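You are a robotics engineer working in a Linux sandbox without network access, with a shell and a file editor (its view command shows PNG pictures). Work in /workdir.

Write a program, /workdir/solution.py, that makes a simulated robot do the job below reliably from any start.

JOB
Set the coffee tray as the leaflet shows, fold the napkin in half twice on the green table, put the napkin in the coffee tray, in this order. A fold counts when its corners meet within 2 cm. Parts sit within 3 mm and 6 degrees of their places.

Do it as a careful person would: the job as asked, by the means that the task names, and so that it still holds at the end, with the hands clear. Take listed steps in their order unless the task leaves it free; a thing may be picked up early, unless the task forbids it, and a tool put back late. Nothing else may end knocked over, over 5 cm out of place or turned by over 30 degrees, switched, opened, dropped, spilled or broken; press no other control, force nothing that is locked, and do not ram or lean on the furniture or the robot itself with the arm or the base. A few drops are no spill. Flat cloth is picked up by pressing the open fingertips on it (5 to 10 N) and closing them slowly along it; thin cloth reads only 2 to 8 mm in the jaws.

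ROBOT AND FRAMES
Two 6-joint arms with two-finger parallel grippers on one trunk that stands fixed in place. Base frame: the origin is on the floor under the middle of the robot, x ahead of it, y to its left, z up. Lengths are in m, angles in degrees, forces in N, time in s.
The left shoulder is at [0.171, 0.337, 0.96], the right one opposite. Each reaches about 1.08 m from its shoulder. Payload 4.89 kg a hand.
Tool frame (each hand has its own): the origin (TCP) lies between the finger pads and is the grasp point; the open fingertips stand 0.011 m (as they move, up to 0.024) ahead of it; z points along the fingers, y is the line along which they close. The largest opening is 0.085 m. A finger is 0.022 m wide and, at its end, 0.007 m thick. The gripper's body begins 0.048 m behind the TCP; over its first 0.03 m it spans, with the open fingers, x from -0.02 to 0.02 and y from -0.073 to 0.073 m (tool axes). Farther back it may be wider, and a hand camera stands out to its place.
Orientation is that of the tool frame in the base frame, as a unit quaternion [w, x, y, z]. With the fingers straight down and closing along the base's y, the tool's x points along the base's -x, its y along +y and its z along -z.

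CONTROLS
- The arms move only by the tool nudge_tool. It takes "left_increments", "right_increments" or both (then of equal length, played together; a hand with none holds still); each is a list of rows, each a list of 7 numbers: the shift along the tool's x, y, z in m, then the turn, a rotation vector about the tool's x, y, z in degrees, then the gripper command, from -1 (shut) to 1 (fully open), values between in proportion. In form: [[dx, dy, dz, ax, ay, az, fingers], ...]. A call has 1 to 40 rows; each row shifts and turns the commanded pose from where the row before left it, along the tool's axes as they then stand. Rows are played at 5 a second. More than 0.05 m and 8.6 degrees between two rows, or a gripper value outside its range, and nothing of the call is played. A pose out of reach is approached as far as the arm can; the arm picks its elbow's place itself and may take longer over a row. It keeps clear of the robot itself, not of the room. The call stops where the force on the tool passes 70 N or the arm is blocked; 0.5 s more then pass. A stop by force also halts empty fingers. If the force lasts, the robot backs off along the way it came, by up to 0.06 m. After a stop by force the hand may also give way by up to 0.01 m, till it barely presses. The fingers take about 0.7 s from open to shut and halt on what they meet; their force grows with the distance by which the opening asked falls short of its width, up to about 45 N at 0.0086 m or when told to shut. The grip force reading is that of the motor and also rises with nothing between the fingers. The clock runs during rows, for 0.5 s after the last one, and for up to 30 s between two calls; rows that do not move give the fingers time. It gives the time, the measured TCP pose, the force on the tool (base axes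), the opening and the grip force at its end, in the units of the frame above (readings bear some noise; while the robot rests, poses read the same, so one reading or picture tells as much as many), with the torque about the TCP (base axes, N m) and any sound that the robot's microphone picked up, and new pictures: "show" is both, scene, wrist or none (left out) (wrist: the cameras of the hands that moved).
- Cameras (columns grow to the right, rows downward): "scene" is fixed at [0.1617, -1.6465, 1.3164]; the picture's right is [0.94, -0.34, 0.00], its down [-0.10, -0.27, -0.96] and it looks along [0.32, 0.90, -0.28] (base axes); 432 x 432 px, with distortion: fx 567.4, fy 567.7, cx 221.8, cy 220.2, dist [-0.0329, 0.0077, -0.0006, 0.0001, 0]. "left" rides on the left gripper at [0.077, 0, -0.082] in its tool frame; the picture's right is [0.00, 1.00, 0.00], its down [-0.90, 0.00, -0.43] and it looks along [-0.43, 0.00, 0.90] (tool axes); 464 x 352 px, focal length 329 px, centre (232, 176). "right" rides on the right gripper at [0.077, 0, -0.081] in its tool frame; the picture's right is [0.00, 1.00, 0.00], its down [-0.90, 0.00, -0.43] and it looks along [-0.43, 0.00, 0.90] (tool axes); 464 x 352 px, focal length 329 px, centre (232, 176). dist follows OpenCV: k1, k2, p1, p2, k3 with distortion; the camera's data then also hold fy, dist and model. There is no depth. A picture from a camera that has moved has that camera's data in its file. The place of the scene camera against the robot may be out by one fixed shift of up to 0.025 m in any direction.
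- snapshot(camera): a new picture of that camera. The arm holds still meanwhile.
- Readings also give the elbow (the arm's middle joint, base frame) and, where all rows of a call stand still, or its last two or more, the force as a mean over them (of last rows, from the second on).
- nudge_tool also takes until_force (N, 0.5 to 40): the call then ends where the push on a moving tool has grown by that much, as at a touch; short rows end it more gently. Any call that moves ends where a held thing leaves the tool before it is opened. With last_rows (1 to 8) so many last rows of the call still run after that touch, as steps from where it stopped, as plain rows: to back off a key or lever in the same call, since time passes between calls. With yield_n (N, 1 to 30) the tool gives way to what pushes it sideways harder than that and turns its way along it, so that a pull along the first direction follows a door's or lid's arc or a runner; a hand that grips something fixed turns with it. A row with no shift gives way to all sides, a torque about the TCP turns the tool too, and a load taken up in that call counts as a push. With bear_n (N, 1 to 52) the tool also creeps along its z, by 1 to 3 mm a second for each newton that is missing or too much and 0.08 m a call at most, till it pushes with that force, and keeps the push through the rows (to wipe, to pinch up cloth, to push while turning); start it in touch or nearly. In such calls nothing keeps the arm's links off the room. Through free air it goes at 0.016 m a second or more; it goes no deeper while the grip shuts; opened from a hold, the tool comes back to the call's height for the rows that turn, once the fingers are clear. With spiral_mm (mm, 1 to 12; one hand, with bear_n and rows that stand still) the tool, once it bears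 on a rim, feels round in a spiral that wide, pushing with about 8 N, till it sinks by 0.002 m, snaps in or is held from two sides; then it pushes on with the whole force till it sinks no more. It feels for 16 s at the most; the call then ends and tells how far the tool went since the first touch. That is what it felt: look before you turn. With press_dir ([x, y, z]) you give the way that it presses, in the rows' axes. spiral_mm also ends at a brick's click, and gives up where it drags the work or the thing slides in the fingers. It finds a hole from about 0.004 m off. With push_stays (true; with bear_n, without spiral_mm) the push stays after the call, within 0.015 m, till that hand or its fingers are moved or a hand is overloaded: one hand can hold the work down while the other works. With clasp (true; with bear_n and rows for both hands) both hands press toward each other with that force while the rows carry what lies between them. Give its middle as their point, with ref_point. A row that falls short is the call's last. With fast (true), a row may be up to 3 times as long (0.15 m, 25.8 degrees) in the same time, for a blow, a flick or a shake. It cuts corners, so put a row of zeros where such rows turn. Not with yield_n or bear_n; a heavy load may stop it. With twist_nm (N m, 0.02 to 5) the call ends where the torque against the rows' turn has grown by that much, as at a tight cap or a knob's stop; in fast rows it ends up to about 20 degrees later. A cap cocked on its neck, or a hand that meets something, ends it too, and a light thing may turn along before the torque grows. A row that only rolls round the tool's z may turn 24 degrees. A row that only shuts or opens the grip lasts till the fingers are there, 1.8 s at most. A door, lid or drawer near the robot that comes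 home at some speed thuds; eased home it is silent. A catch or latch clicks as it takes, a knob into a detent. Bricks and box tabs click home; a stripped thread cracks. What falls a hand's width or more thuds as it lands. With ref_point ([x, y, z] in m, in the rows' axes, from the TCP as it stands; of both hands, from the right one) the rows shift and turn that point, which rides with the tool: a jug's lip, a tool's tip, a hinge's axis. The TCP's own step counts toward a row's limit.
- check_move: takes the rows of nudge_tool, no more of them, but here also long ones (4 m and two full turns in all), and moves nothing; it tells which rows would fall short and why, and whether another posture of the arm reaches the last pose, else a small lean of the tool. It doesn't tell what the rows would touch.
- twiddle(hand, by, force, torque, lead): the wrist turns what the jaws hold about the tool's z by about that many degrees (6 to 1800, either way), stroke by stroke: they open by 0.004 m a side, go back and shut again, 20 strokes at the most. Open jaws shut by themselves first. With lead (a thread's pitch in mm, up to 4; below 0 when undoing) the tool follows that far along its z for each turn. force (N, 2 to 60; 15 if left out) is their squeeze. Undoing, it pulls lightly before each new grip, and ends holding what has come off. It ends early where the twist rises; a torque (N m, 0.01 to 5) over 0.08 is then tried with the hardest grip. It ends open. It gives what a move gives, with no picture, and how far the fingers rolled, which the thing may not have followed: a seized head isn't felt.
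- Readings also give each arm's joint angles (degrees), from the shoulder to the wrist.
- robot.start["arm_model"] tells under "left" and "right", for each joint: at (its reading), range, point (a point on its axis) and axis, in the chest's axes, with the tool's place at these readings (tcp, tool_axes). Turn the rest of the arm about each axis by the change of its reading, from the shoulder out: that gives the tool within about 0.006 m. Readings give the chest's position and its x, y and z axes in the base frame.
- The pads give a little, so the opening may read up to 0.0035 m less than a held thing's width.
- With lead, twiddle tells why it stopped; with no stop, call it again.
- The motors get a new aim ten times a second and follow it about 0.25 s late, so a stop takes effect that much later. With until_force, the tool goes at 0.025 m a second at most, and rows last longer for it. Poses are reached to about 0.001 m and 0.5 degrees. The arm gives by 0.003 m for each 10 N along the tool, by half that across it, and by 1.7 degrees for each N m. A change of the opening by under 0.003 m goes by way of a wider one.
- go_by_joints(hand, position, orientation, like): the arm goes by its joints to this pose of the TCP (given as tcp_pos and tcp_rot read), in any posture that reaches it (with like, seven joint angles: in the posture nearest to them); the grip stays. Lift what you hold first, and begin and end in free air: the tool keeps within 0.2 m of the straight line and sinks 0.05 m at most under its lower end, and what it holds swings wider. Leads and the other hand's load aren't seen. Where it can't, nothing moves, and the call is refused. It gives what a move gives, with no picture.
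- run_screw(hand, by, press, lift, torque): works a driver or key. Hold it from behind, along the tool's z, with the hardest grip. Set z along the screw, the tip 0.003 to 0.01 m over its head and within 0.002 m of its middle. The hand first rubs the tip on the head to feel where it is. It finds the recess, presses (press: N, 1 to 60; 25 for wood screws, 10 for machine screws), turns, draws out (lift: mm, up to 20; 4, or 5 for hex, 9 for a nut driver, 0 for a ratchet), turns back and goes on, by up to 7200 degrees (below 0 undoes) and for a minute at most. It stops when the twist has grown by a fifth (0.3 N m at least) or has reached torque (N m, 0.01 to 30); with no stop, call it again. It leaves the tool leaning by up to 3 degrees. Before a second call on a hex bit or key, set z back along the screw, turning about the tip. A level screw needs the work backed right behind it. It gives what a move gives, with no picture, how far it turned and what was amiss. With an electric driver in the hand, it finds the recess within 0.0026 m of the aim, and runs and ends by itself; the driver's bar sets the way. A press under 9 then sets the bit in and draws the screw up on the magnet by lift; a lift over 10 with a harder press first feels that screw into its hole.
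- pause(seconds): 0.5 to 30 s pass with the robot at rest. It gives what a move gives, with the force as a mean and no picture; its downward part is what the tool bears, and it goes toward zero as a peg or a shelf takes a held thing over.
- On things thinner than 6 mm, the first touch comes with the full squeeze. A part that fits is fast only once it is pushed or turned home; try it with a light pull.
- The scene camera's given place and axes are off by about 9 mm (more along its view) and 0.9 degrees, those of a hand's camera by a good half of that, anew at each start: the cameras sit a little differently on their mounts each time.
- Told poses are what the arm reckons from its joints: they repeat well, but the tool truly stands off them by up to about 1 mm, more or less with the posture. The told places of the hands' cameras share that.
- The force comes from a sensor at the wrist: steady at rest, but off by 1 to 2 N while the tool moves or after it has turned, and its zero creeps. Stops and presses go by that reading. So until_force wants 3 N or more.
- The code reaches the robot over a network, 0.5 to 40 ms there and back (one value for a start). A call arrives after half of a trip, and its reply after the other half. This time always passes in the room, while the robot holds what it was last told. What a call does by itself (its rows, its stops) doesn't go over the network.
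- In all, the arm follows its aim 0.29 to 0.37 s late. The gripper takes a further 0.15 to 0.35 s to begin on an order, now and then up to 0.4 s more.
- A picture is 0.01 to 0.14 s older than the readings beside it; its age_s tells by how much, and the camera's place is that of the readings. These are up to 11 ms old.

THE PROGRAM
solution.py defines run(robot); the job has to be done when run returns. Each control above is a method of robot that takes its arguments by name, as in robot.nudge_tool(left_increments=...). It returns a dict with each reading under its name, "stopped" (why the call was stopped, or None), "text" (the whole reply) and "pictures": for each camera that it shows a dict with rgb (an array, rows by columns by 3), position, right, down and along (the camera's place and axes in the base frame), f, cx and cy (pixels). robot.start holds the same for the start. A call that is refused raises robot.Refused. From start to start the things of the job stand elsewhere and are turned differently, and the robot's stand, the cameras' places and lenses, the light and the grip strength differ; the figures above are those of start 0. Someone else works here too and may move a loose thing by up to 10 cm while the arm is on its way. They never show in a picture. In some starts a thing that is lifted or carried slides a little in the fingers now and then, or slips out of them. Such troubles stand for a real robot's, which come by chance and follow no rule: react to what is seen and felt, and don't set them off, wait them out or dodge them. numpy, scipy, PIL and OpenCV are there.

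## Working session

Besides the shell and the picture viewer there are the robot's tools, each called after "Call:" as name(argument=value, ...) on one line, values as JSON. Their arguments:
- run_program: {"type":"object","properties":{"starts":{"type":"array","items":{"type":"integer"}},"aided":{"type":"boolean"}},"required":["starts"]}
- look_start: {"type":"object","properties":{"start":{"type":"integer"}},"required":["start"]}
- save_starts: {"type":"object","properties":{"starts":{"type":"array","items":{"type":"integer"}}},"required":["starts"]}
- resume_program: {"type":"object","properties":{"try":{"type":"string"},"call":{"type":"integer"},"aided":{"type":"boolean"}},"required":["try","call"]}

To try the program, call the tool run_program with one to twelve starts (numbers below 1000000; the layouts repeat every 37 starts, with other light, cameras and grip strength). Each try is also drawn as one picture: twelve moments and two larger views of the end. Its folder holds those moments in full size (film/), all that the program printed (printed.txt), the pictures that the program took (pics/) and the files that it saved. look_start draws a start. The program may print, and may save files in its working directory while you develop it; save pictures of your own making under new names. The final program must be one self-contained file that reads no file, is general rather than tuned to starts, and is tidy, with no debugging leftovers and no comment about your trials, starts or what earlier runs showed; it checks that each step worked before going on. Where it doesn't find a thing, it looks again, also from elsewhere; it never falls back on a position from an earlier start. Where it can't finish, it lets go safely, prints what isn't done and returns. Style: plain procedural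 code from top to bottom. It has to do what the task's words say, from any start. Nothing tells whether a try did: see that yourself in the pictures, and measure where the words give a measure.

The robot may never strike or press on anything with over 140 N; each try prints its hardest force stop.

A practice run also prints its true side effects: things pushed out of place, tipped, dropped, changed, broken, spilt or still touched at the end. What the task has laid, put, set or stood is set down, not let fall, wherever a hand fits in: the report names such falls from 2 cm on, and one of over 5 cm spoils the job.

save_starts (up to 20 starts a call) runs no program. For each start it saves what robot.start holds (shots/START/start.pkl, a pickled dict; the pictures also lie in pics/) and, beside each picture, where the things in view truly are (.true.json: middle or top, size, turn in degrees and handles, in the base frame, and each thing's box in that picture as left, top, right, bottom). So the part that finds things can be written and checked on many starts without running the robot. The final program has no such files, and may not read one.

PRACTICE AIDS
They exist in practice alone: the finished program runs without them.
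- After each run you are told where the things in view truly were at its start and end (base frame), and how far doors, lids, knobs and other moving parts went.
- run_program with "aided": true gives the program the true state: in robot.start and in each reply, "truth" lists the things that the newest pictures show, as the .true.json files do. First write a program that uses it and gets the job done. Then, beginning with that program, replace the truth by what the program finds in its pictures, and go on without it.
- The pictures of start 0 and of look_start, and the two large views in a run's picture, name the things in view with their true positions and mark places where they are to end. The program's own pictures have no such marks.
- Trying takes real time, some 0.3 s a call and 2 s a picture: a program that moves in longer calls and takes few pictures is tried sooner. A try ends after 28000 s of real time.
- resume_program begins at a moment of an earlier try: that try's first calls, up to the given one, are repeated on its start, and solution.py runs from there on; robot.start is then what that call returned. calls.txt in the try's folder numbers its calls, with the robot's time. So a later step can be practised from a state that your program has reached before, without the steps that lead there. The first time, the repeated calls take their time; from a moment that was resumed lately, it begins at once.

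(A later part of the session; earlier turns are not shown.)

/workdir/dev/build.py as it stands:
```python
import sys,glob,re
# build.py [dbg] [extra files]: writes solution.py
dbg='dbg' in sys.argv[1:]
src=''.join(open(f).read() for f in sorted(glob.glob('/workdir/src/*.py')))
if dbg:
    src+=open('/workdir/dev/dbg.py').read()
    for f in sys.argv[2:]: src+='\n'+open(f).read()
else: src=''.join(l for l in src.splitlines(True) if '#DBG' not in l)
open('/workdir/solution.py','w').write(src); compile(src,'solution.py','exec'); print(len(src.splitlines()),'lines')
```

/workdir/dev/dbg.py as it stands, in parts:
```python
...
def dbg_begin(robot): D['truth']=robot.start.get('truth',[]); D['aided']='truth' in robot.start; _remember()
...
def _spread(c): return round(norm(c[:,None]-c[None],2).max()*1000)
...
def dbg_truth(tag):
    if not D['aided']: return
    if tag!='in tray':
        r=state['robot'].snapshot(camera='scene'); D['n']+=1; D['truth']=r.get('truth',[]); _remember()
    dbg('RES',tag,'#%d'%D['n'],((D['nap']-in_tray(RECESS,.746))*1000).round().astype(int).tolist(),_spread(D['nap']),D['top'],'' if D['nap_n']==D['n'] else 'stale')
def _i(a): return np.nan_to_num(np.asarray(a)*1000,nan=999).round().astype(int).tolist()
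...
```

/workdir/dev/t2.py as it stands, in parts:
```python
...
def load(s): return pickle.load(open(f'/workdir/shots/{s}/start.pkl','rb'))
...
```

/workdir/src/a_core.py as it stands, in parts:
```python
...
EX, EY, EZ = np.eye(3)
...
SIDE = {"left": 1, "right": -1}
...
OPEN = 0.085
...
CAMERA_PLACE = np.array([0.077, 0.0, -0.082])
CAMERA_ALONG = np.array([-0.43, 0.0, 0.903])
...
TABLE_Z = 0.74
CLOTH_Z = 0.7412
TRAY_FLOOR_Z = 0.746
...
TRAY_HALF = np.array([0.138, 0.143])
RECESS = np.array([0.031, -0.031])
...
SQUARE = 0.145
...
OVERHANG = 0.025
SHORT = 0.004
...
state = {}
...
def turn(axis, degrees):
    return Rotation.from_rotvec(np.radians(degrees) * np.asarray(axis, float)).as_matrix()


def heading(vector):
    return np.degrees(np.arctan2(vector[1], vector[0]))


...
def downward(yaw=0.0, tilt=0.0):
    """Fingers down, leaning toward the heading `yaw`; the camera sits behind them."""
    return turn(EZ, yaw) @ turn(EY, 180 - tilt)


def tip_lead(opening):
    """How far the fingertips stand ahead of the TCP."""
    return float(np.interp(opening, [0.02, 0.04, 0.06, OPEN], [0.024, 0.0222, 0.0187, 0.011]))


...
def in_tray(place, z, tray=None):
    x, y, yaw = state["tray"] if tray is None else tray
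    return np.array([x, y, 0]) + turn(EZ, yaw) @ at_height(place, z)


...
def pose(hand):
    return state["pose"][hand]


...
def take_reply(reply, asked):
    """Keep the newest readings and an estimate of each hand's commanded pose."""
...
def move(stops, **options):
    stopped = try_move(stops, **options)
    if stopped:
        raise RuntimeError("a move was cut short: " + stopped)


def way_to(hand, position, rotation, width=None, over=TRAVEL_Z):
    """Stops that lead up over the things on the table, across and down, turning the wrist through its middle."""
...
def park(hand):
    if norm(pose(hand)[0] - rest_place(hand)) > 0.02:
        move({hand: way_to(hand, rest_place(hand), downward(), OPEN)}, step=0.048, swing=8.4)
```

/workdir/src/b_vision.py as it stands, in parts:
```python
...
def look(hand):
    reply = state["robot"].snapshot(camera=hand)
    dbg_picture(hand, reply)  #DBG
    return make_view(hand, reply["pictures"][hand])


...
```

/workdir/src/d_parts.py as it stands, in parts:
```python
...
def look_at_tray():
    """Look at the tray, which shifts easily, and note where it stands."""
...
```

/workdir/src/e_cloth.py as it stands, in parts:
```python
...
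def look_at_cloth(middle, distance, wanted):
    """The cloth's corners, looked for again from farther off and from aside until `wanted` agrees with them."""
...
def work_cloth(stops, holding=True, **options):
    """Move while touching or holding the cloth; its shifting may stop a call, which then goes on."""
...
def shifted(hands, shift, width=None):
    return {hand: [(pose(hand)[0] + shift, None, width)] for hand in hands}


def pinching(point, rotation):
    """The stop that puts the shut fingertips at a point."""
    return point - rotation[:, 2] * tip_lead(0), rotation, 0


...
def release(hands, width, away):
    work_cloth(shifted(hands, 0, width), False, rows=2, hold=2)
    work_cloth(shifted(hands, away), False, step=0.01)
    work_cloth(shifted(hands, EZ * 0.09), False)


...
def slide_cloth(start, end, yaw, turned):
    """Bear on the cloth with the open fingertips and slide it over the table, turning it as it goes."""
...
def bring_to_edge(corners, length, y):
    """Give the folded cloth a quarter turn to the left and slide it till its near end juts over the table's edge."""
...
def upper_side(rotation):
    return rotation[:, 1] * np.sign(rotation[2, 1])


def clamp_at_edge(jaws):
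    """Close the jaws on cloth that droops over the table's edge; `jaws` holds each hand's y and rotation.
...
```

View /workdir/dev/m.png

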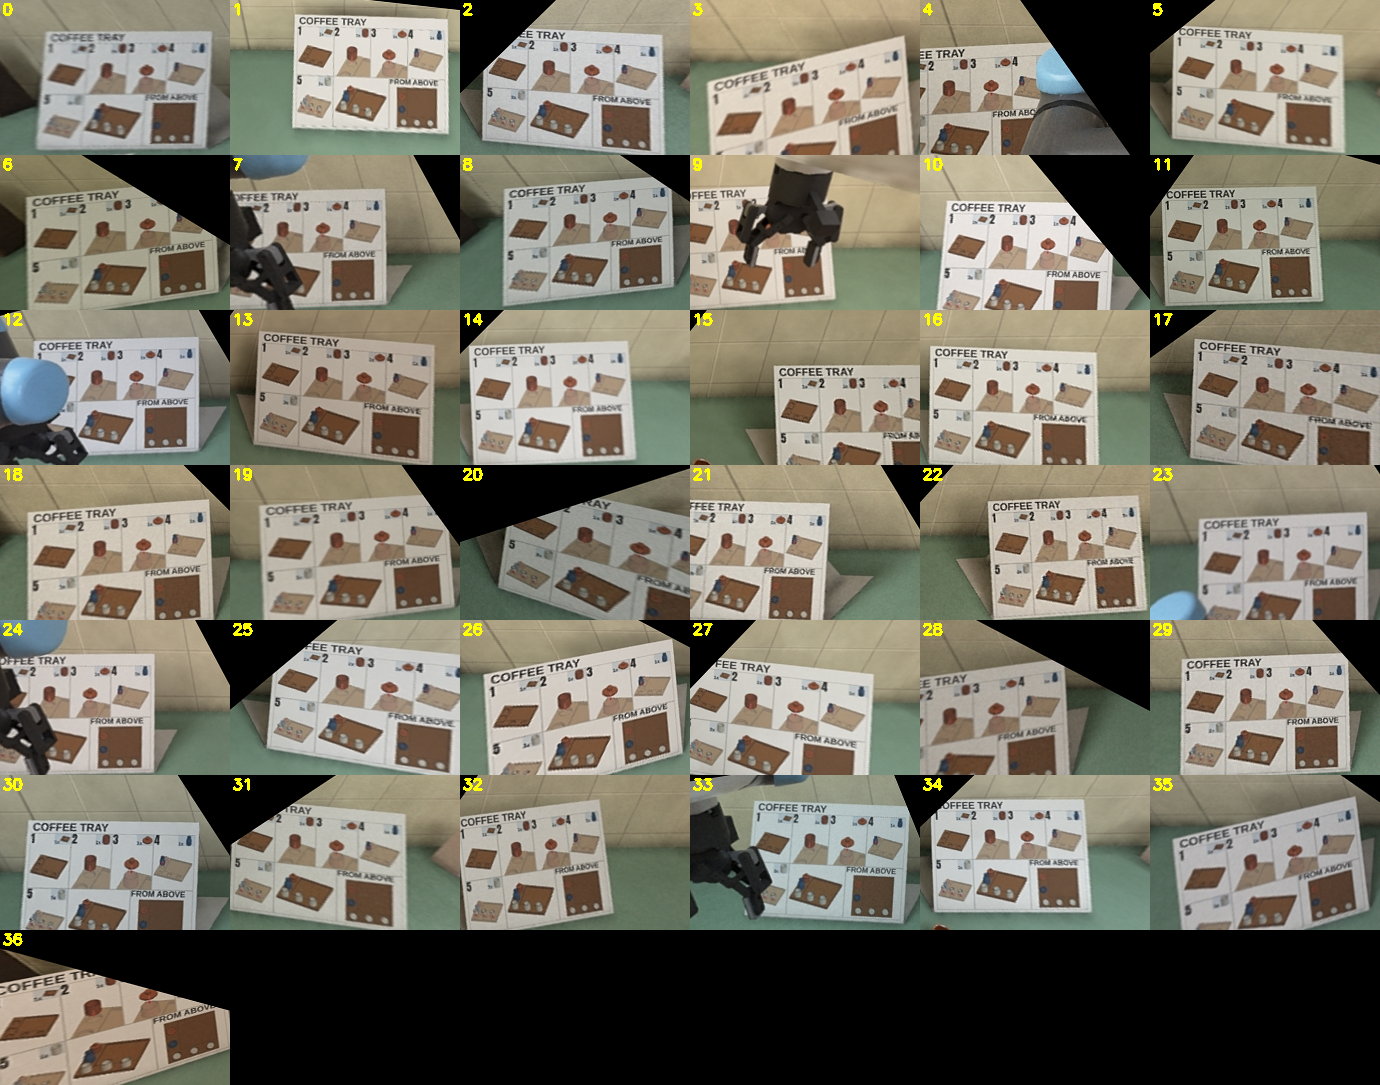

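Call:
run_program(starts=[116,126,129,131,134,137,144,145,146,147,111,124])

```text
start 116: the program ran to its end; ended at 644 s after 302 calls; force stops 0; side effects: none; picture: runs/039_start116/film.png
truly, at the start (base frame, m): coffee beaker middle [0.716, 0.305, 0.768], turned 140.0 degrees; coffee beaker middle [0.683, 0.422, 0.768], turned 45.0 degrees; coffee beaker middle [0.925, 0.299, 0.768], turned -42.0 degrees; sugar pot middle [0.803, 0.244, 0.763], turned 65.0 degrees; sugar pot lid middle [0.844, 0.389, 0.755], turned -82.0 degrees; milk carafe middle [0.691, 0.541, 0.783], turned 127.0 degrees; napkin middle [0.805, 0.057, 0.74], its own corners [[0.657, 0.222, 0.741], [0.641, -0.08, 0.741], [0.944, -0.101, 0.741], [0.959, 0.201, 0.741]], 100% lying open; green table top [0.935, 0.03, 0.74], turned -90.0 degrees; coffee tray top [0.791, -0.311, 0.746], turned -90.0 degrees; coffee tray middle [0.76, -0.28, 0.749], turned -90.0 degrees
truly, at the end (base frame, m): coffee beaker middle [0.657, -0.183, 0.774], turned 113.0 degrees; coffee beaker middle [0.656, -0.278, 0.774], turned 3.0 degrees; coffee beaker middle [0.654, -0.372, 0.774], turned -100.0 degrees; sugar pot middle [0.836, -0.173, 0.769], turned 27.0 degrees; sugar pot lid middle [0.836, -0.173, 0.8], turned -132.0 degrees; milk carafe middle [0.746, -0.171, 0.789], turned 64.0 degrees; napkin middle [0.783, -0.317, 0.75], its own corners [[0.711, -0.388, 0.749], [0.715, -0.386, 0.747], [0.709, -0.386, 0.747], [0.71, -0.383, 0.748]], 28% lying open; green table top [0.935, 0.03, 0.74], turned -90.0 degrees
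Done: the tray is set and the folded napkin lies in it.

start 126: the program ran to its end; ended at 641 s after 300 calls; force stops 0; side effects: none; picture: runs/039_start126/film.png
truly, at the start (base frame, m): coffee beaker middle [0.759, 0.24, 0.768], turned -17.0 degrees; coffee beaker middle [0.628, 0.317, 0.768], turned 89.0 degrees; coffee beaker middle [0.709, 0.477, 0.768], turned -53.0 degrees; sugar pot middle [1.004, 0.287, 0.763], turned 30.0 degrees; sugar pot lid middle [0.64, 0.219, 0.755], turned -126.0 degrees; milk carafe middle [0.743, 0.387, 0.783], turned -102.0 degrees; napkin middle [0.765, 0.018, 0.74], its own corners [[0.607, 0.173, 0.741], [0.61, -0.129, 0.741], [0.914, -0.131, 0.741], [0.91, 0.171, 0.741]], 100% lying open; green table top [0.935, -0.02, 0.74], turned -90.0 degrees; coffee tray top [0.791, -0.361, 0.746], turned -90.0 degrees; coffee tray middle [0.76, -0.33, 0.749], turned -90.0 degrees
truly, at the end (base frame, m): coffee beaker middle [0.652, -0.319, 0.774], turned -62.0 degrees; coffee beaker middle [0.653, -0.225, 0.774], turned 53.0 degrees; coffee beaker middle [0.651, -0.415, 0.774], turned -134.0 degrees; sugar pot middle [0.832, -0.214, 0.769], turned 100.0 degrees; sugar pot lid middle [0.831, -0.214, 0.8], turned -159.0 degrees; milk carafe middle [0.741, -0.213, 0.789], turned -142.0 degrees; napkin middle [0.781, -0.355, 0.753], its own corners [[0.713, -0.421, 0.749], [0.717, -0.425, 0.747], [0.71, -0.425, 0.747], [0.713, -0.418, 0.748]], 27% lying open; green table top [0.935, -0.02, 0.74], turned -90.0 degrees; coffee tray top [0.786, -0.353, 0.746], turned -91.0 degrees
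Stopped because the napkin did not stay folded. Not done: lay the napkin in the tray.

start 129: the program ran to its end; ended at 633 s after 281 calls; force stops 0; side effects: none; picture: runs/039_start129/film.png
truly, at the start (base frame, m): coffee beaker middle [0.874, 0.324, 0.768], turned -153.0 degrees; coffee beaker middle [0.67, 0.245, 0.768], turned -64.0 degrees; coffee beaker middle [0.792, 0.196, 0.768], turned -27.0 degrees; sugar pot middle [0.76, 0.321, 0.763], turned 103.0 degrees; sugar pot lid middle [0.757, 0.427, 0.755], turned -135.0 degrees; milk carafe middle [0.631, 0.353, 0.783], turned -115.0 degrees; napkin middle [0.779, -0.009, 0.74], its own corners [[0.613, 0.138, 0.741], [0.632, -0.164, 0.741], [0.935, -0.15, 0.741], [0.916, 0.151, 0.741]], 100% lying open; green table top [0.935, -0.02, 0.74], turned -90.0 degrees; coffee tray top [0.791, -0.361, 0.746], turned -90.0 degrees; coffee tray middle [0.76, -0.33, 0.749], turned -90.0 degrees
truly, at the end (base frame, m): coffee beaker middle [0.658, -0.433, 0.774], turned 142.0 degrees; coffee beaker middle [0.663, -0.244, 0.774], turned -97.0 degrees; coffee beaker middle [0.659, -0.337, 0.774], turned -60.0 degrees; sugar pot middle [0.841, -0.235, 0.769], turned 70.0 degrees; sugar pot lid middle [0.841, -0.236, 0.8], turned 165.0 degrees; milk carafe middle [0.751, -0.233, 0.789], turned -151.0 degrees; napkin middle [0.787, -0.382, 0.749], its own corners [[0.713, -0.451, 0.748], [0.717, -0.451, 0.747], [0.713, -0.449, 0.747], [0.712, -0.443, 0.748]], 27% lying open; green table top [0.935, -0.02, 0.74], turned -90.0 degrees; coffee tray top [0.792, -0.373, 0.746], turned -92.0 degrees
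Done: the tray is set and the folded napkin lies in it.

start 131: the program ran to its end; ended at 639 s after 307 calls; force stops 0; side effects: none; picture: runs/039_start131/film.png
truly, at the start (base frame, m): coffee beaker middle [0.864, 0.248, 0.768], turned 139.0 degrees; coffee beaker middle [0.665, 0.444, 0.768], turned -169.0 degrees; coffee beaker middle [0.75, 0.464, 0.768], turned 158.0 degrees; sugar pot middle [0.669, 0.292, 0.763], turned 75.0 degrees; sugar pot lid middle [0.781, 0.244, 0.755], turned 24.0 degrees; milk carafe middle [0.852, 0.388, 0.783], turned -55.0 degrees; napkin middle [0.789, 0.029, 0.74], its own corners [[0.627, 0.18, 0.741], [0.638, -0.122, 0.741], [0.941, -0.117, 0.741], [0.93, 0.186, 0.741]], 100% lying open; green table top [0.935, 0.03, 0.74], turned -90.0 degrees; coffee tray top [0.791, -0.311, 0.746], turned -90.0 degrees; coffee tray middle [0.76, -0.28, 0.749], turned -90.0 degrees
truly, at the end (base frame, m): coffee beaker middle [0.658, -0.184, 0.774], turned 104.0 degrees; coffee beaker middle [0.659, -0.28, 0.774], turned 144.0 degrees; coffee beaker middle [0.659, -0.375, 0.774], turned 90.0 degrees; sugar pot middle [0.837, -0.172, 0.769], turned 43.0 degrees; sugar pot lid middle [0.838, -0.172, 0.8], turned -47.0 degrees; milk carafe middle [0.746, -0.172, 0.789], turned -103.0 degrees; napkin middle [0.786, -0.319, 0.749], its own corners [[0.715, -0.389, 0.748], [0.72, -0.391, 0.747], [0.715, -0.391, 0.747], [0.714, -0.384, 0.748]], 27% lying open; green table top [0.935, 0.03, 0.74], turned -90.0 degrees; coffee tray top [0.792, -0.311, 0.746], turned -90.0 degrees
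Done: the tray is set and the folded napkin lies in it.

start 134: the program ran to its end; ended at 690 s after 325 calls; force stops 0; side effects: none; picture: runs/039_start134/film.png
truly, at the start (base frame, m): coffee beaker middle [0.912, 0.297, 0.768], turned -89.0 degrees; coffee beaker middle [0.845, 0.39, 0.768], turned 0.0 degrees; coffee beaker middle [0.652, 0.259, 0.768], turned -167.0 degrees; sugar pot middle [0.818, 0.225, 0.763], turned 117.0 degrees; sugar pot lid middle [0.679, 0.45, 0.755], turned 99.0 degrees; milk carafe middle [0.75, 0.358, 0.783], turned 115.0 degrees; napkin middle [0.786, 0.004, 0.74], its own corners [[0.622, 0.154, 0.741], [0.636, -0.148, 0.741], [0.94, -0.14, 0.741], [0.926, 0.162, 0.741]], 100% lying open; green table top [0.935, -0.02, 0.74], turned -90.0 degrees; coffee tray top [0.791, -0.361, 0.746], turned -90.0 degrees; coffee tray middle [0.76, -0.33, 0.749], turned -90.0 degrees
truly, at the end (base frame, m): coffee beaker middle [0.652, -0.327, 0.774], turned 163.0 degrees; coffee beaker middle [0.651, -0.421, 0.774], turned -69.0 degrees; coffee beaker middle [0.65, -0.232, 0.774], turned 161.0 degrees; sugar pot middle [0.829, -0.219, 0.769], turned 125.0 degrees; sugar pot lid middle [0.83, -0.219, 0.8], turned 81.0 degrees; milk carafe middle [0.739, -0.22, 0.789], turned 0.0 degrees; napkin middle [0.779, -0.361, 0.75], its own corners [[0.713, -0.434, 0.749], [0.716, -0.434, 0.747], [0.71, -0.434, 0.747], [0.714, -0.431, 0.748]], 28% lying open; green table top [0.935, -0.02, 0.74], turned -90.0 degrees; coffee tray top [0.785, -0.358, 0.746], turned -90.0 degrees
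Done: the tray is set and the folded napkin lies in it.

start 137: the program ran to its end; ended at 540 s after 259 calls; force stops 0; side effects: none; picture: runs/039_start137/film.png
truly, at the start (base frame, m): coffee beaker middle [0.787, 0.124, 0.768], turned -29.0 degrees; coffee beaker middle [0.881, 0.098, 0.768], turned -91.0 degrees; coffee beaker middle [0.68, 0.368, 0.768], turned -171.0 degrees; sugar pot middle [0.644, 0.093, 0.763], turned -32.0 degrees; sugar pot lid middle [0.827, 0.337, 0.755], turned 130.0 degrees; milk carafe middle [0.713, 0.23, 0.783], turned 30.0 degrees; napkin middle [0.781, -0.115, 0.74], its own corners [[0.618, 0.036, 0.741], [0.63, -0.266, 0.741], [0.934, -0.26, 0.741], [0.922, 0.042, 0.741]], 100% lying open; green table top [0.935, -0.12, 0.74], turned -90.0 degrees; coffee tray top [0.791, -0.461, 0.746], turned -90.0 degrees; coffee tray middle [0.76, -0.43, 0.749], turned -90.0 degrees
truly, at the end (base frame, m): coffee beaker middle [0.655, -0.335, 0.774], turned -58.0 degrees; coffee beaker middle [0.655, -0.43, 0.774], turned -124.0 degrees; coffee beaker middle [0.655, -0.525, 0.774], turned 121.0 degrees; sugar pot middle [0.834, -0.322, 0.769], turned -66.0 degrees; sugar pot lid middle [0.834, -0.322, 0.8], turned 70.0 degrees; milk carafe middle [0.744, -0.321, 0.789], turned -7.0 degrees; napkin middle [0.783, -0.462, 0.753], its own corners [[0.719, -0.535, 0.749], [0.723, -0.535, 0.747], [0.717, -0.537, 0.747], [0.72, -0.532, 0.748]], 25% lying open; green table top [0.935, -0.12, 0.74], turned -90.0 degrees; coffee tray top [0.789, -0.461, 0.746], turned -90.0 degrees; coffee tray middle [0.758, -0.43, 0.749], turned -90.0 degrees
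Done: the tray is set and the folded napkin lies in it.

start 144: the program ran to its end; ended at 581 s after 275 calls; force stops 0; side effects: none; picture: runs/039_start144/film.png
truly, at the start (base frame, m): coffee beaker middle [0.676, 0.286, 0.768], turned 74.0 degrees; coffee beaker middle [0.874, 0.332, 0.768], turned -41.0 degrees; coffee beaker middle [0.764, 0.352, 0.768], turned 71.0 degrees; sugar pot middle [0.699, 0.202, 0.763], turned -147.0 degrees; sugar pot lid middle [0.795, 0.464, 0.755], turned -139.0 degrees; milk carafe middle [0.844, 0.214, 0.783], turned 21.0 degrees; napkin middle [0.779, -0.012, 0.74], its own corners [[0.609, 0.131, 0.741], [0.636, -0.17, 0.741], [0.939, -0.149, 0.741], [0.912, 0.152, 0.741]], 100% lying open; green table top [0.935, -0.02, 0.74], turned -90.0 degrees; coffee tray top [0.791, -0.361, 0.746], turned -90.0 degrees; coffee tray middle [0.76, -0.33, 0.749], turned -90.0 degrees
truly, at the end (base frame, m): coffee beaker middle [0.656, -0.235, 0.774], turned 42.0 degrees; coffee beaker middle [0.657, -0.424, 0.774], turned -105.0 degrees; coffee beaker middle [0.657, -0.329, 0.774], turned 4.0 degrees; sugar pot middle [0.834, -0.222, 0.769], turned 174.0 degrees; sugar pot lid middle [0.834, -0.221, 0.8], turned 162.0 degrees; milk carafe middle [0.744, -0.221, 0.789], turned -19.0 degrees; napkin middle [0.784, -0.366, 0.758], its own corners [[0.719, -0.433, 0.748], [0.758, -0.431, 0.747], [0.718, -0.433, 0.747], [0.718, -0.431, 0.748]], 23% lying open; green table top [0.935, -0.02, 0.74], turned -90.0 degrees; coffee tray top [0.791, -0.36, 0.746], turned -90.0 degrees
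Stopped because the napkin did not stay folded. Not done: lay the napkin in the tray.

start 145: the program ran to its end; ended at 611 s after 288 calls; force stops 0; side effects: none; picture: runs/039_start145/film.png
truly, at the start (base frame, m): coffee beaker middle [0.733, 0.208, 0.768], turned -65.0 degrees; coffee beaker middle [0.744, 0.309, 0.768], turned 134.0 degrees; coffee beaker middle [0.735, 0.441, 0.768], turned -57.0 degrees; sugar pot middle [0.984, 0.287, 0.763], turned -20.0 degrees; sugar pot lid middle [0.944, 0.416, 0.755], turned -73.0 degrees; milk carafe middle [0.609, 0.35, 0.783], turned 8.0 degrees; napkin middle [0.805, -0.016, 0.74], its own corners [[0.639, 0.131, 0.741], [0.658, -0.171, 0.741], [0.962, -0.157, 0.741], [0.942, 0.145, 0.741]], 100% lying open; green table top [0.935, -0.02, 0.74], turned -90.0 degrees; coffee tray top [0.791, -0.361, 0.746], turned -90.0 degrees; coffee tray middle [0.76, -0.33, 0.749], turned -90.0 degrees
truly, at the end (base frame, m): coffee beaker middle [0.658, -0.233, 0.774], turned -91.0 degrees; coffee beaker middle [0.655, -0.328, 0.774], turned 71.0 degrees; coffee beaker middle [0.65, -0.422, 0.774], turned -130.0 degrees; sugar pot middle [0.837, -0.226, 0.769], turned -70.0 degrees; sugar pot lid middle [0.837, -0.226, 0.8], turned -133.0 degrees; milk carafe middle [0.747, -0.222, 0.789], turned -32.0 degrees; napkin middle [0.782, -0.366, 0.75], its own corners [[0.714, -0.437, 0.749], [0.715, -0.436, 0.747], [0.71, -0.436, 0.747], [0.715, -0.432, 0.749]], 28% lying open; green table top [0.935, -0.02, 0.74], turned -90.0 degrees; coffee tray top [0.787, -0.363, 0.746], turned -92.0 degrees
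Done: the tray is set and the folded napkin lies in it.

start 146: the program ran to its end; ended at 676 s after 310 calls; force stops 0; side effects: none; picture: runs/039_start146/film.png
truly, at the start (base frame, m): coffee beaker middle [0.846, 0.482, 0.768], turned 68.0 degrees; coffee beaker middle [0.655, 0.262, 0.768], turned 122.0 degrees; coffee beaker middle [0.671, 0.372, 0.768], turned -148.0 degrees; sugar pot middle [0.79, 0.296, 0.763], turned 24.0 degrees; sugar pot lid middle [0.885, 0.241, 0.755], turned 13.0 degrees; milk carafe middle [0.659, 0.518, 0.783], turned 39.0 degrees; napkin middle [0.83, 0.024, 0.74], its own corners [[0.653, 0.158, 0.741], [0.696, -0.141, 0.741], [0.997, -0.105, 0.741], [0.955, 0.194, 0.741]], 100% lying open; green table top [0.935, -0.02, 0.74], turned -90.0 degrees; coffee tray top [0.791, -0.361, 0.746], turned -90.0 degrees; coffee tray middle [0.76, -0.33, 0.749], turned -90.0 degrees
truly, at the end (base frame, m): coffee beaker middle [0.652, -0.422, 0.774], turned -6.0 degrees; coffee beaker middle [0.66, -0.233, 0.774], turned 91.0 degrees; coffee beaker middle [0.656, -0.328, 0.774], turned 163.0 degrees; sugar pot middle [0.839, -0.228, 0.769], turned 26.0 degrees; sugar pot lid middle [0.839, -0.229, 0.8], turned 5.0 degrees; milk carafe middle [0.749, -0.223, 0.789], turned 14.0 degrees; napkin middle [0.785, -0.37, 0.75], its own corners [[0.71, -0.436, 0.749], [0.713, -0.437, 0.747], [0.707, -0.436, 0.747], [0.712, -0.433, 0.748]], 28% lying open; green table top [0.935, -0.02, 0.74], turned -90.0 degrees; coffee tray top [0.788, -0.364, 0.746], turned -92.0 degrees
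Done: the tray is set and the folded napkin lies in it.

start 147: the program ran to its end; ended at 604 s after 267 calls; force stops 0; side effects: none; picture: runs/039_start147/film.png
truly, at the start (base frame, m): coffee beaker middle [0.697, 0.304, 0.768], turned 125.0 degrees; coffee beaker middle [0.605, 0.295, 0.768], turned 90.0 degrees; coffee beaker middle [0.687, 0.422, 0.768], turned 30.0 degrees; sugar pot middle [0.627, 0.2, 0.763], turned 72.0 degrees; sugar pot lid middle [0.885, 0.332, 0.755], turned -21.0 degrees; milk carafe middle [0.765, 0.221, 0.783], turned 166.0 degrees; napkin middle [0.805, -0.004, 0.74], its own corners [[0.635, 0.138, 0.741], [0.662, -0.163, 0.741], [0.965, -0.141, 0.741], [0.938, 0.16, 0.741]], 100% lying open; green table top [0.935, -0.02, 0.74], turned -90.0 degrees; coffee tray top [0.791, -0.361, 0.746], turned -90.0 degrees; coffee tray middle [0.76, -0.33, 0.749], turned -90.0 degrees
truly, at the end (base frame, m): coffee beaker middle [0.648, -0.321, 0.774], turned 84.0 degrees; coffee beaker middle [0.649, -0.226, 0.774], turned 60.0 degrees; coffee beaker middle [0.646, -0.416, 0.774], turned -41.0 degrees; sugar pot middle [0.828, -0.217, 0.769], turned 38.0 degrees; sugar pot lid middle [0.828, -0.218, 0.8], turned -68.0 degrees; milk carafe middle [0.738, -0.215, 0.789], turned 148.0 degrees; napkin middle [0.78, -0.357, 0.751], its own corners [[0.711, -0.43, 0.75], [0.713, -0.428, 0.747], [0.708, -0.428, 0.748], [0.713, -0.427, 0.749]], 27% lying open; green table top [0.935, -0.02, 0.74], turned -90.0 degrees; coffee tray top [0.781, -0.355, 0.746], turned -91.0 degrees
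Done: the tray is set and the folded napkin lies in it.

start 111: the program ran to its end; ended at 591 s after 272 calls; force stops 0; side effects: none; picture: runs/039_start111/film.png
truly, at the start (base frame, m): coffee beaker middle [0.754, 0.403, 0.768], turned 151.0 degrees; coffee beaker middle [0.666, 0.142, 0.768], turned -98.0 degrees; coffee beaker middle [0.693, 0.317, 0.768], turned -30.0 degrees; sugar pot middle [0.793, 0.215, 0.763], turned 142.0 degrees; sugar pot lid middle [0.85, 0.357, 0.755], turned -86.0 degrees; milk carafe middle [0.934, 0.223, 0.783], turned 125.0 degrees; napkin middle [0.831, -0.041, 0.74], its own corners [[0.65, 0.086, 0.741], [0.702, -0.211, 0.741], [1.002, -0.164, 0.741], [0.949, 0.134, 0.741]], 100% lying open; green table top [0.935, -0.07, 0.74], turned -90.0 degrees; coffee tray top [0.791, -0.411, 0.746], turned -90.0 degrees; coffee tray middle [0.76, -0.38, 0.749], turned -90.0 degrees
truly, at the end (base frame, m): coffee beaker middle [0.657, -0.479, 0.774], turned 71.0 degrees; coffee beaker middle [0.66, -0.384, 0.774], turned -73.0 degrees; sugar pot middle [0.84, -0.28, 0.769], turned 86.0 degrees; sugar pot lid middle [0.84, -0.281, 0.8], turned 167.0 degrees; napkin middle [0.787, -0.429, 0.75], its own corners [[0.714, -0.499, 0.748], [0.718, -0.5, 0.747], [0.716, -0.499, 0.747], [0.714, -0.492, 0.748]], 27% lying open; coffee tray middle [0.762, -0.386, 0.749], turned -91.0 degrees
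Done: the tray is set and the folded napkin lies in it.

start 124: the program ran to its end; ended at 646 s after 301 calls; force stops 0; side effects: none; picture: runs/039_start124/film.png
truly, at the start (base frame, m): coffee beaker middle [0.805, 0.554, 0.768], turned 17.0 degrees; coffee beaker middle [0.903, 0.3, 0.768], turned 43.0 degrees; coffee beaker middle [0.845, 0.413, 0.768], turned -146.0 degrees; sugar pot middle [0.923, 0.576, 0.763], turned -163.0 degrees; sugar pot lid middle [0.763, 0.245, 0.755], turned 52.0 degrees; milk carafe middle [0.99, 0.397, 0.783], turned -138.0 degrees; napkin middle [0.919, 0.057, 0.74], its own corners [[0.767, 0.219, 0.741], [0.758, -0.083, 0.741], [1.061, -0.098, 0.741], [1.071, 0.204, 0.741]], 100% lying open; green table top [1.035, 0.03, 0.74], turned -90.0 degrees; coffee tray top [0.891, -0.311, 0.746], turned -90.0 degrees; coffee tray middle [0.86, -0.28, 0.749], turned -90.0 degrees
truly, at the end (base frame, m): coffee beaker middle [0.754, -0.377, 0.774], turned -49.0 degrees; coffee beaker middle [0.752, -0.187, 0.774], turned 3.0 degrees; coffee beaker middle [0.754, -0.282, 0.774], turned 165.0 degrees; sugar pot middle [0.93, -0.172, 0.769], turned 146.0 degrees; sugar pot lid middle [0.931, -0.172, 0.8], turned 24.0 degrees; milk carafe middle [0.84, -0.173, 0.789], turned -180.0 degrees; napkin middle [0.881, -0.319, 0.749], its own corners [[0.81, -0.393, 0.748], [0.817, -0.39, 0.747], [0.813, -0.391, 0.748], [0.809, -0.388, 0.748]], 28% lying open; green table top [1.035, 0.03, 0.74], turned -90.0 degrees; coffee tray top [0.888, -0.311, 0.746], turned -89.0 degrees
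Done: the tray is set and the folded napkin lies in it.
```

```bash
cd /workdir && cp solution.py dev/solution_039.py && cp -r src src_039 && ls runs/039_start144/pics/*.png | tail -9; ls runs/039_start126/pics/*.png | tail -4; tail -32 runs/039_start144/calls.txt | cut -c1-160; python - <<'E'
import cv2,numpy as np,glob
a=sorted(glob.glob('runs/039_start144/pics/*.png'))[-4:]+sorted(glob.glob('runs/039_start126/pics/*.png'))[-2:]
ims=[cv2.imread(f) for f in a]
for im,f in zip(ims,a): cv2.putText(im,f[9:17]+' '+f.split('/')[-1],(3,16),0,.5,(0,255,255),2)
cv2.imwrite('dev/m.png',np.vstack([np.hstack(ims[:3]),np.hstack(ims[3:])]))
E
```

```text
runs/039_start144/pics/249_left.png
runs/039_start144/pics/250_right.png
runs/039_start144/pics/267_right.png
runs/039_start144/pics/275_right.png
runs/039_start144/pics/283_left.png
runs/039_start144/pics/284_right.png
runs/039_start144/pics/292_right.png
runs/039_start144/pics/299_right.png
runs/039_start144/pics/315_right.png
runs/039_start126/pics/312_right.png
runs/039_start126/pics/319_right.png
runs/039_start126/pics/327_right.png
runs/039_start126/pics/343_right.png
244 506.0 s snapshot
245 509.7 s nudge_tool
246 511.9 s nudge_tool
247 513.5 s nudge_tool
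248 514.8 s nudge_tool
249 518.2 s nudge_tool
250 521.2 s nudge_tool
251 521.2 s snapshot
252 524.7 s nudge_tool
253 526.1 s nudge_tool
254 529.2 s nudge_tool
255 533.9 s nudge_tool
256 535.3 s nudge_tool
257 538.0 s nudge_tool
258 538.0 s snapshot
259 542.1 s nudge_tool
260 543.8 s nudge_tool
261 545.4 s nudge_tool
262 550.9 s nudge_tool
263 554.8 s nudge_tool
264 556.8 s nudge_tool
265 561.8 s nudge_tool
266 564.1 s nudge_tool
267 568.9 s nudge_tool
268 570.8 s nudge_tool
269 572.2 s nudge_tool
270 573.9 s nudge_tool
271 575.1 s nudge_tool
272 577.2 s nudge_tool
273 577.2 s snapshot
274 578.0 s nudge_tool
275 580.5 s nudge_tool
```

View /workdir/dev/m.png

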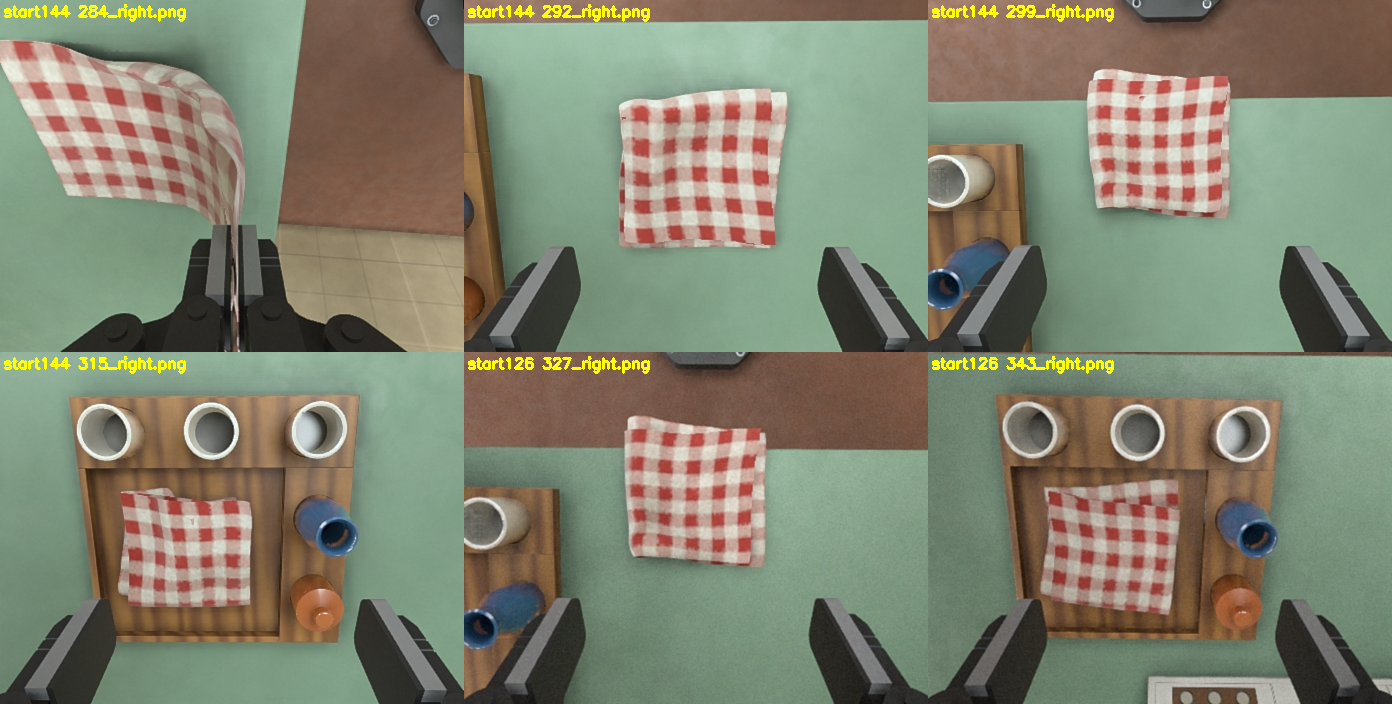

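```bash
cd /workdir && cat dev/x_clamp.py dev/resume.txt; cat dev/pv.py; for s in 13 8 2 17 35; do grep -A1 "RES apex" <(grep RES runs/038_start$s/log.txt) | tail -1 | cut -c1-100;  grep "RES \(hang\|low\|laid\)" runs/038_start$s/log.txt; done; sed -n 76,84p runs/038_start8/calls.txt
```

```text
import glob as _glob
def _restore(robot):
    src=open('/workdir/dev/resume.txt').read().split(); V=_pk.load(open('/workdir/runs/%s/views.pkl'%src[0],'rb')); n=int(src[1])
    state.update(robot=robot, pose={}, green={}, loose=[], placed=[], grip={hand: OPEN for hand in SIDE}, mount={hand: np.zeros(6) for hand in SIDE})
    for k,d in V.items():
        if k<=n: state['mount'][d['hand']]=d['mount']; state.update(d['state'])
    for h in SIDE:
        m=[d['mount'] for k,d in V.items() if d['hand']==h]; state['mount'][h]=m[-1]
    take_reply(robot.start, {}); dbg_begin(robot); D['aided']=True
def clamp2(jaws,sweep):
    def lower_tip(back, z, width):
        return {hand: [(np.array([state["edge"] - back, y, z]) + upper_side(rotation) * width / 2
                        - rotation[:, 2] * tip_lead(width), rotation, width)] for hand, (y, rotation) in jaws.items()}
    for hand, (stop,) in lower_tip(0.07, 0.82, 0.08).items():
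        move({hand: way_to(hand, *stop)})
    move(lower_tip(0.07, 0.70, 0.08), step=0.025)
    move(lower_tip(0.011, 0.70, 0.08), step=0.015, hold=1)
    widths = np.linspace(0.076, 0, 20)
    backs=np.interp(widths,[0,.012,.036,.06,.08],[SHORT,SHORT+.002,.009+sweep,.011,.011]); heights=np.interp(widths,[0,.024,.036,.08],[.744,.742,.737,.70])
    work_cloth(joined(map(lower_tip, backs, heights, widths)), False, hold=4)
    return lower_tip
def run(robot):
    global OVERHANG
    _restore(robot)
    try:
        y=state["tray"][1] + TRAY_HALF[1] + 0.15
        sq=look_at_cloth(np.array([state['edge']+.14,y+.08]),.36,lambda f:True)
        corners=bring_to_edge(sq,SQUARE_LENGTH,y)
        for over,tilt,sweep in TRIALS:
            corners = look_at_cloth(np.array([state['edge']+.06,y]), 0.36, lambda found: True)
            for k in range(3):
                mid=corners[2:].mean(0)-EX*SQUARE_LENGTH/2; gx=state['edge']-over+SQUARE_LENGTH/2
                if abs(mid[0]-gx)<.003: break
                slide_cloth(mid+EX*.015,np.array([gx+.015,y,0]),0,0)
                corners = look_at_cloth(np.array([state['edge']+.06,y]), 0.36, lambda found: True)
            o=np.array([state['edge'],y,.74]); before=_i((D['nap']-o)[:,::2])
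            park('left')
            try: lt=clamp2({"right": (corners[:2, 1].mean() + .026, downward(0, tilt) @ turn(EZ, 90))},sweep)
            except RuntimeError as e: dbg('RES fail',e); move(shifted(['right'],[-.02,0,.1])); continue
            w=opening('right'); look('right'); 
            dbg('RES TRIAL',over,tilt,sweep,'w',w,before,'->',_i((D['nap']-o)[:,::2]),state['reply']['right_joint angles'],state['reply']['right_ft_force'])
            work_cloth(joined(lt(b,z,w_) for b,z,w_ in ((.006,.741,.01),(.008,.738,.025),(.012,.72,.05),(.012,.70,.08),(.07,.70,.08),(.07,.82,.08))),False,step=.012)
    except Exception as e:
        import traceback; dbg('RES ERR',repr(e),[l.strip() for l in traceback.format_exc().splitlines() if 'File' in l])
TRIALS=[(o,t,s) for o in (.031,.037,.043) for t,s in ((85,.006),(72,.006),(55,.006),(55,0))]
030_start2 76
exec(open('/workdir/dev/off.py').read())
# pv.py cols scale run:n,n,n-n ...
ims=[]
for a in sys.argv[3:]:
    run,ns=a.split(':'); V=runviews('runs/'+run.replace('_','_start'))
    for n in ns.split(','):
        lo,hi=map(int,(n.split('-')*2)[:2])
        ims+=[bgr(rv(V[k]),'%s #%d'%(run[4:],k)) for k in V if lo<=k<=hi]
sheet(ims,int(sys.argv[1]),float(sys.argv[2]))
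RES cloth #85 ([[61, 153], [79, -6], [214, -17], [214, 137]], [160, 136, 154, 154]) true ([[208, 133
RES hang #100 [[-71, 83, 253], [-67, 74, 249], [-74, 74, 248], [-71, 81, 250]] 11 1.003 
RES low #102 [[-71, 83, 148], [-67, 74, 143], [-74, 73, 143], [-71, 81, 145]] 12 0.898 
RES laid #104 [[-71, -61, 22], [-66, -65, 15], [-74, -66, 15], [-70, -60, 21]] 9 0.775 
RES cloth #79 ([[62, 155], [71, -5], [214, -16], [215, 141]], [160, 144, 157, 154]) true ([[208, 139
RES hang #102 [[-71, 83, 259], [-69, 72, 250], [-72, 72, 251], [-68, 77, 255]] 14 1.005 
RES low #104 [[-71, 83, 152], [-68, 72, 143], [-71, 71, 144], [-68, 77, 148]] 15 0.898 
RES laid #106 [[-72, -66, 26], [-67, -68, 14], [-71, -69, 15], [-69, -65, 23]] 13 0.78 
RES cloth #78 ([[54, 143], [73, -16], [214, -19], [209, 139]], [160, 141, 158, 155]) true ([[203, 14
RES hang #93 [[-77, 78, 260], [-73, 77, 249], [-80, 76, 252], [-78, 77, 255]] 12 1.009 
RES low #95 [[-76, 77, 154], [-72, 77, 142], [-80, 75, 146], [-78, 77, 148]] 13 0.902 
RES laid #97 [[-77, -69, 27], [-71, -67, 15], [-79, -68, 20], [-77, -67, 23]] 14 0.775 
RES cloth #77 ([[57, 197], [68, 37], [215, 32], [211, 189]], [160, 147, 157, 154]) true ([[207, 188,
RES hang #93 [[-74, 76, 257], [-73, 73, 255], [-76, 73, 257], [-72, 75, 258]] 5 1.009 
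RES low #95 [[-75, 74, 151], [-73, 71, 148], [-77, 71, 151], [-73, 73, 152]] 5 0.902 
RES laid #97 [[-75, -67, 26], [-72, -72, 19], [-76, -72, 22], [-73, -68, 27]] 9 0.774 
RES cloth #78 ([[61, 105], [60, -57], [211, -66], [212, 97]], [162, 151, 162, 151]) true ([[205, 93,
RES hang #93 [[-68, 84, 262], [-71, 70, 251], [-73, 70, 252], [-66, 75, 252]] 18 1.008 
RES low #95 [[-68, 84, 155], [-71, 70, 145], [-73, 71, 146], [-66, 76, 146]] 17 0.901 
RES laid #97 [[-68, -62, 33], [-70, -71, 14], [-72, -72, 15], [-66, -65, 20]] 21 0.779 
76 148.7 s nudge_tool
77 152.7 s nudge_tool
78 155.7 s nudge_tool
79 155.7 s snapshot
80 158.3 s nudge_tool
81 159.7 s nudge_tool
82 162.5 s nudge_tool
83 167.1 s nudge_tool
84 168.2 s nudge_tool
```

```bash
cd /workdir && cat > dev/x_lay.py <<'E'
def _restore(robot):
    src=open('/workdir/dev/resume.txt').read().split(); V=_pk.load(open('/workdir/runs/%s/views.pkl'%src[0],'rb')); n=int(src[1])
    state.update(robot=robot, pose={}, green={}, loose=[], placed=[], grip={hand: OPEN for hand in SIDE}, mount={hand: np.zeros(6) for hand in SIDE})
    for k,d in V.items():
        if k<=n: state.update(d['state'])
    for h in SIDE:
        m=[d['mount'] for k,d in V.items() if d['hand']==h]; state['mount'][h]=m[-1]
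    take_reply(robot.start, {}); dbg_begin(robot); D['aided']=True
def watch():
    tgt=in_tray(RECESS+[0,.02],.81); R=downward(-28,48)
    move({'left':way_to('left',tgt-R@(0.36*CAMERA_ALONG+CAMERA_PLACE),R,OPEN)},step=.048,swing=8.4)
def see(tag):
    look('left'); dbg('RES',tag,'#%d'%D['n'],_i(D['nap']-in_tray(RECESS,.746)),_spread(D['nap']),D['top'],'' if D['nap_n']==D['n'] else 'stale')
def to_edge2(corners,y):
    goal = np.array([state["edge"] - OVERHANG + SQUARE / 2, y, CLOTH_Z])
    middle, yaw = corners.mean(0), heading(corners[0] + corners[3] - corners[1] - corners[2]) - 90
    half=np.array([goal[0]+.03,(middle[1]+y)/2,0])
    slide_cloth(middle,half,yaw-45,90-yaw)
    c=look_at_cloth(half,.32,lambda f:True)
    return bring_to_edge(c,SQUARE,y)
def lay2(square,ends,aside=0.026):
    y=state["tray"][1] + TRAY_HALF[1] + 0.15
    corners = to_edge2(square,y) if ends else bring_to_edge(square, SQUARE, y)
    free = corners[2:, 0].mean() - state["edge"] + SHORT
    park("left")
    clamp_at_edge({"right": (corners[:2, 1].mean() + aside, downward(0, 70) @ turn(EZ, 90))})
    start = pose("right")[0] + pose("right")[1][:, 2] * tip_lead(0)
    def tips(point, yaw, tilt):
        return pinching(point, downward(yaw, tilt) @ turn(EZ, 90))
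    quarter = np.radians(np.linspace(5, 90, 16))
    work_cloth({"right": [tips(start + [0.7 * free * (1 - np.cos(angle)), 0, (free + 0.02) * np.sin(angle)],
                               0, 70 - 50 * angle / quarter[-1]) for angle in quarter]})
    work_cloth(shifted(["right"], EZ * 0.11), step=0.025, hold=2)
    def over_recess(before, z, tilt):
        return tips(in_tray(RECESS + [-aside, before - 0.053], z), 90 + state["tray"][2], tilt)
    work_cloth({"right": [over_recess(0.135, TABLE_Z + 0.245, 20)]}, step=0.025, swing=5, hold=3)
    watch()
    work_cloth({"right": [over_recess(0.135, TRAY_FLOOR_Z + free + 0.025, 20)]}, step=0.02, hold=2); see('hang')
    work_cloth({"right": [over_recess(0.135, TRAY_FLOOR_Z + free + 0.005, 20)]}, step=0.02, hold=2); see('low')
    for part in np.split(np.linspace(0.95, 0, 20),4):
        work_cloth({"right": [over_recess(0.135 * share, TRAY_FLOOR_Z + 0.011 + (free - 0.006) * share, 47 - 27 * share) for share in part]}, hold=1); see('lay')
    rotation = pose("right")[1]
    work_cloth(shifted(["right"], upper_side(rotation) * 0.008, 0.02), False, rows=3)
    release(["right"], 0.02, -rotation[:, 2] * 0.05); see('free')
    park('left'); look_at_tray(); dbg_truth('in tray')
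def run(robot):
    _restore(robot)
    try:
        y=max(state["tray"][1] + TRAY_HALF[1] + 0.2, -0.02)
        sq=look_at_cloth(np.array([state['edge']+.14,y]),.32,lambda f:True)
        lay2(sq,*TRIAL)
    except Exception as e:
        import traceback; dbg('RES ERR',repr(e),[l.strip() for l in traceback.format_exc().splitlines() if 'File' in l])
E
echo "038_start8 79" > dev/resume.txt; echo "TRIAL=(False,)" > dev/trial.py; python dev/build.py dbg dev/x_lay.py dev/trial.py
```

```text
1612 lines
```

Call:
resume_program(try="038_start8", call=79, aided=true)

```text
start 8: the program ran to its end; ended at 232 s after 44 calls; force stops 0; side effects: none; picture: runs/040_start8/film.png
truly, at the start (base frame, m): coffee beaker middle [0.812, 0.334, 0.768], turned -34.0 degrees; coffee beaker middle [0.683, 0.328, 0.768], turned -173.0 degrees; coffee beaker middle [0.693, 0.544, 0.768], turned -128.0 degrees; sugar pot middle [0.693, 0.249, 0.763], turned -133.0 degrees; sugar pot lid middle [0.818, 0.474, 0.755], turned -40.0 degrees; milk carafe middle [0.743, 0.424, 0.783], turned -176.0 degrees; napkin middle [0.827, 0.038, 0.74], its own corners [[0.671, 0.195, 0.741], [0.67, -0.107, 0.741], [0.974, -0.113, 0.741], [0.974, 0.189, 0.741]], 100% lying open; green table top [0.985, 0.03, 0.74], turned -90.0 degrees; coffee tray top [0.841, -0.311, 0.746], turned -90.0 degrees; coffee tray middle [0.81, -0.28, 0.749], turned -90.0 degrees
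truly, at the end (base frame, m): napkin middle [0.837, -0.315, 0.75], its own corners [[0.77, -0.387, 0.749], [0.772, -0.387, 0.747], [0.767, -0.388, 0.747], [0.772, -0.384, 0.748]], 27% lying open; green table top [0.985, 0.03, 0.74], turned -90.0 degrees; coffee tray top [0.841, -0.311, 0.746], turned -90.0 degrees; coffee tray middle [0.81, -0.28, 0.749], turned -90.0 degrees
```

```bash
cd /workdir && cat > dev/sl.py <<'E'
import sys,cv2,numpy as np,glob
# sl.py run... : last 8 hand pictures of each run
rows=[]
for r in sys.argv[1:]:
    fs=[f for f in sorted(glob.glob(f'/workdir/runs/{r}*/pics/*.png')) if 'scene' not in f][-8:]
    ims=[cv2.imread(f) for f in fs]
    ims=[cv2.rotate(i,cv2.ROTATE_180) if 'left' in f else i for i,f in zip(ims,fs)]
    ims=[i[30:330,62:402] for i in ims]
    rows+=[np.hstack(ims[:4]),np.hstack(ims[4:])]
cv2.imwrite('/workdir/dev/m.png',np.vstack(rows))
E
grep RES runs/040*/log.txt | cut -c1-200; python dev/sl.py 040
```

```text
RES cloth #2 ([[62, 155], [70, -5], [214, -16], [216, 141]], [159, 145, 157, 154]) true ([[208, 139, 3], [209, 135, 1], [213, 134, 1], [208, 136, 2]], 7, 0.774)
RES bear [0.7662 0.069  0.7553] [1.2, -1.7, 4.6]
RES cloth #9 ([[5, 88], [5, -65], [121, -61], [132, 88]], [153, 117, 149, 127]) true ([[-24, 81, -5], [-18, 83, -8], [-18, 87, -7], [-21, 81, -5]], 9, 0.77)
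RES at edge [6.5, -2.4, 0.0] 0.9
RES bear [0.6802 0.0127 0.7552] [-0.3, -1.3, 5.4]
RES cloth #16 ([[5, 89], [5, -64], [118, -61], [129, 88]], [153, 114, 150, 125]) true ([[-26, 83, -7], [-19, 84, -11], [-19, 89, -10], [-23, 83, -7]], 10, 0.769)
RES at edge [3.7, -1.3, 0.0] 0.5
RES clamp [0.0036] [[1.5, -4.1, 1.8]]
RES hang #26 [[-71, 86, 175], [-70, 73, 165], [-73, 73, 167], [-69, 77, 170]] 16 0.921 
RES low #28 [[-70, 86, 155], [-70, 72, 145], [-73, 72, 146], [-69, 77, 150]] 17 0.901 
RES lay #30 [[-71, 49, 125], [-70, 38, 114], [-73, 38, 116], [-69, 42, 119]] 16 0.871 
RES lay #32 [[-70, 10, 93], [-69, 3, 82], [-72, 2, 84], [-68, 5, 88]] 13 0.839 
RES lay #34 [[-71, -26, 62], [-69, -31, 50], [-73, -32, 52], [-69, -30, 56]] 13 0.808 
RES lay #36 [[-71, -63, 31], [-67, -69, 16], [-71, -71, 16], [-68, -66, 25]] 17 0.777 
RES free #41 [[-71, -77, 3], [-69, -77, 1], [-74, -78, 1], [-69, -74, 2]] 6 0.775 
RES in tray #44 [[-72, -77, 3], [-70, -77, 1], [-75, -78, 1], [-70, -74, 2]] 6 0.775 
```

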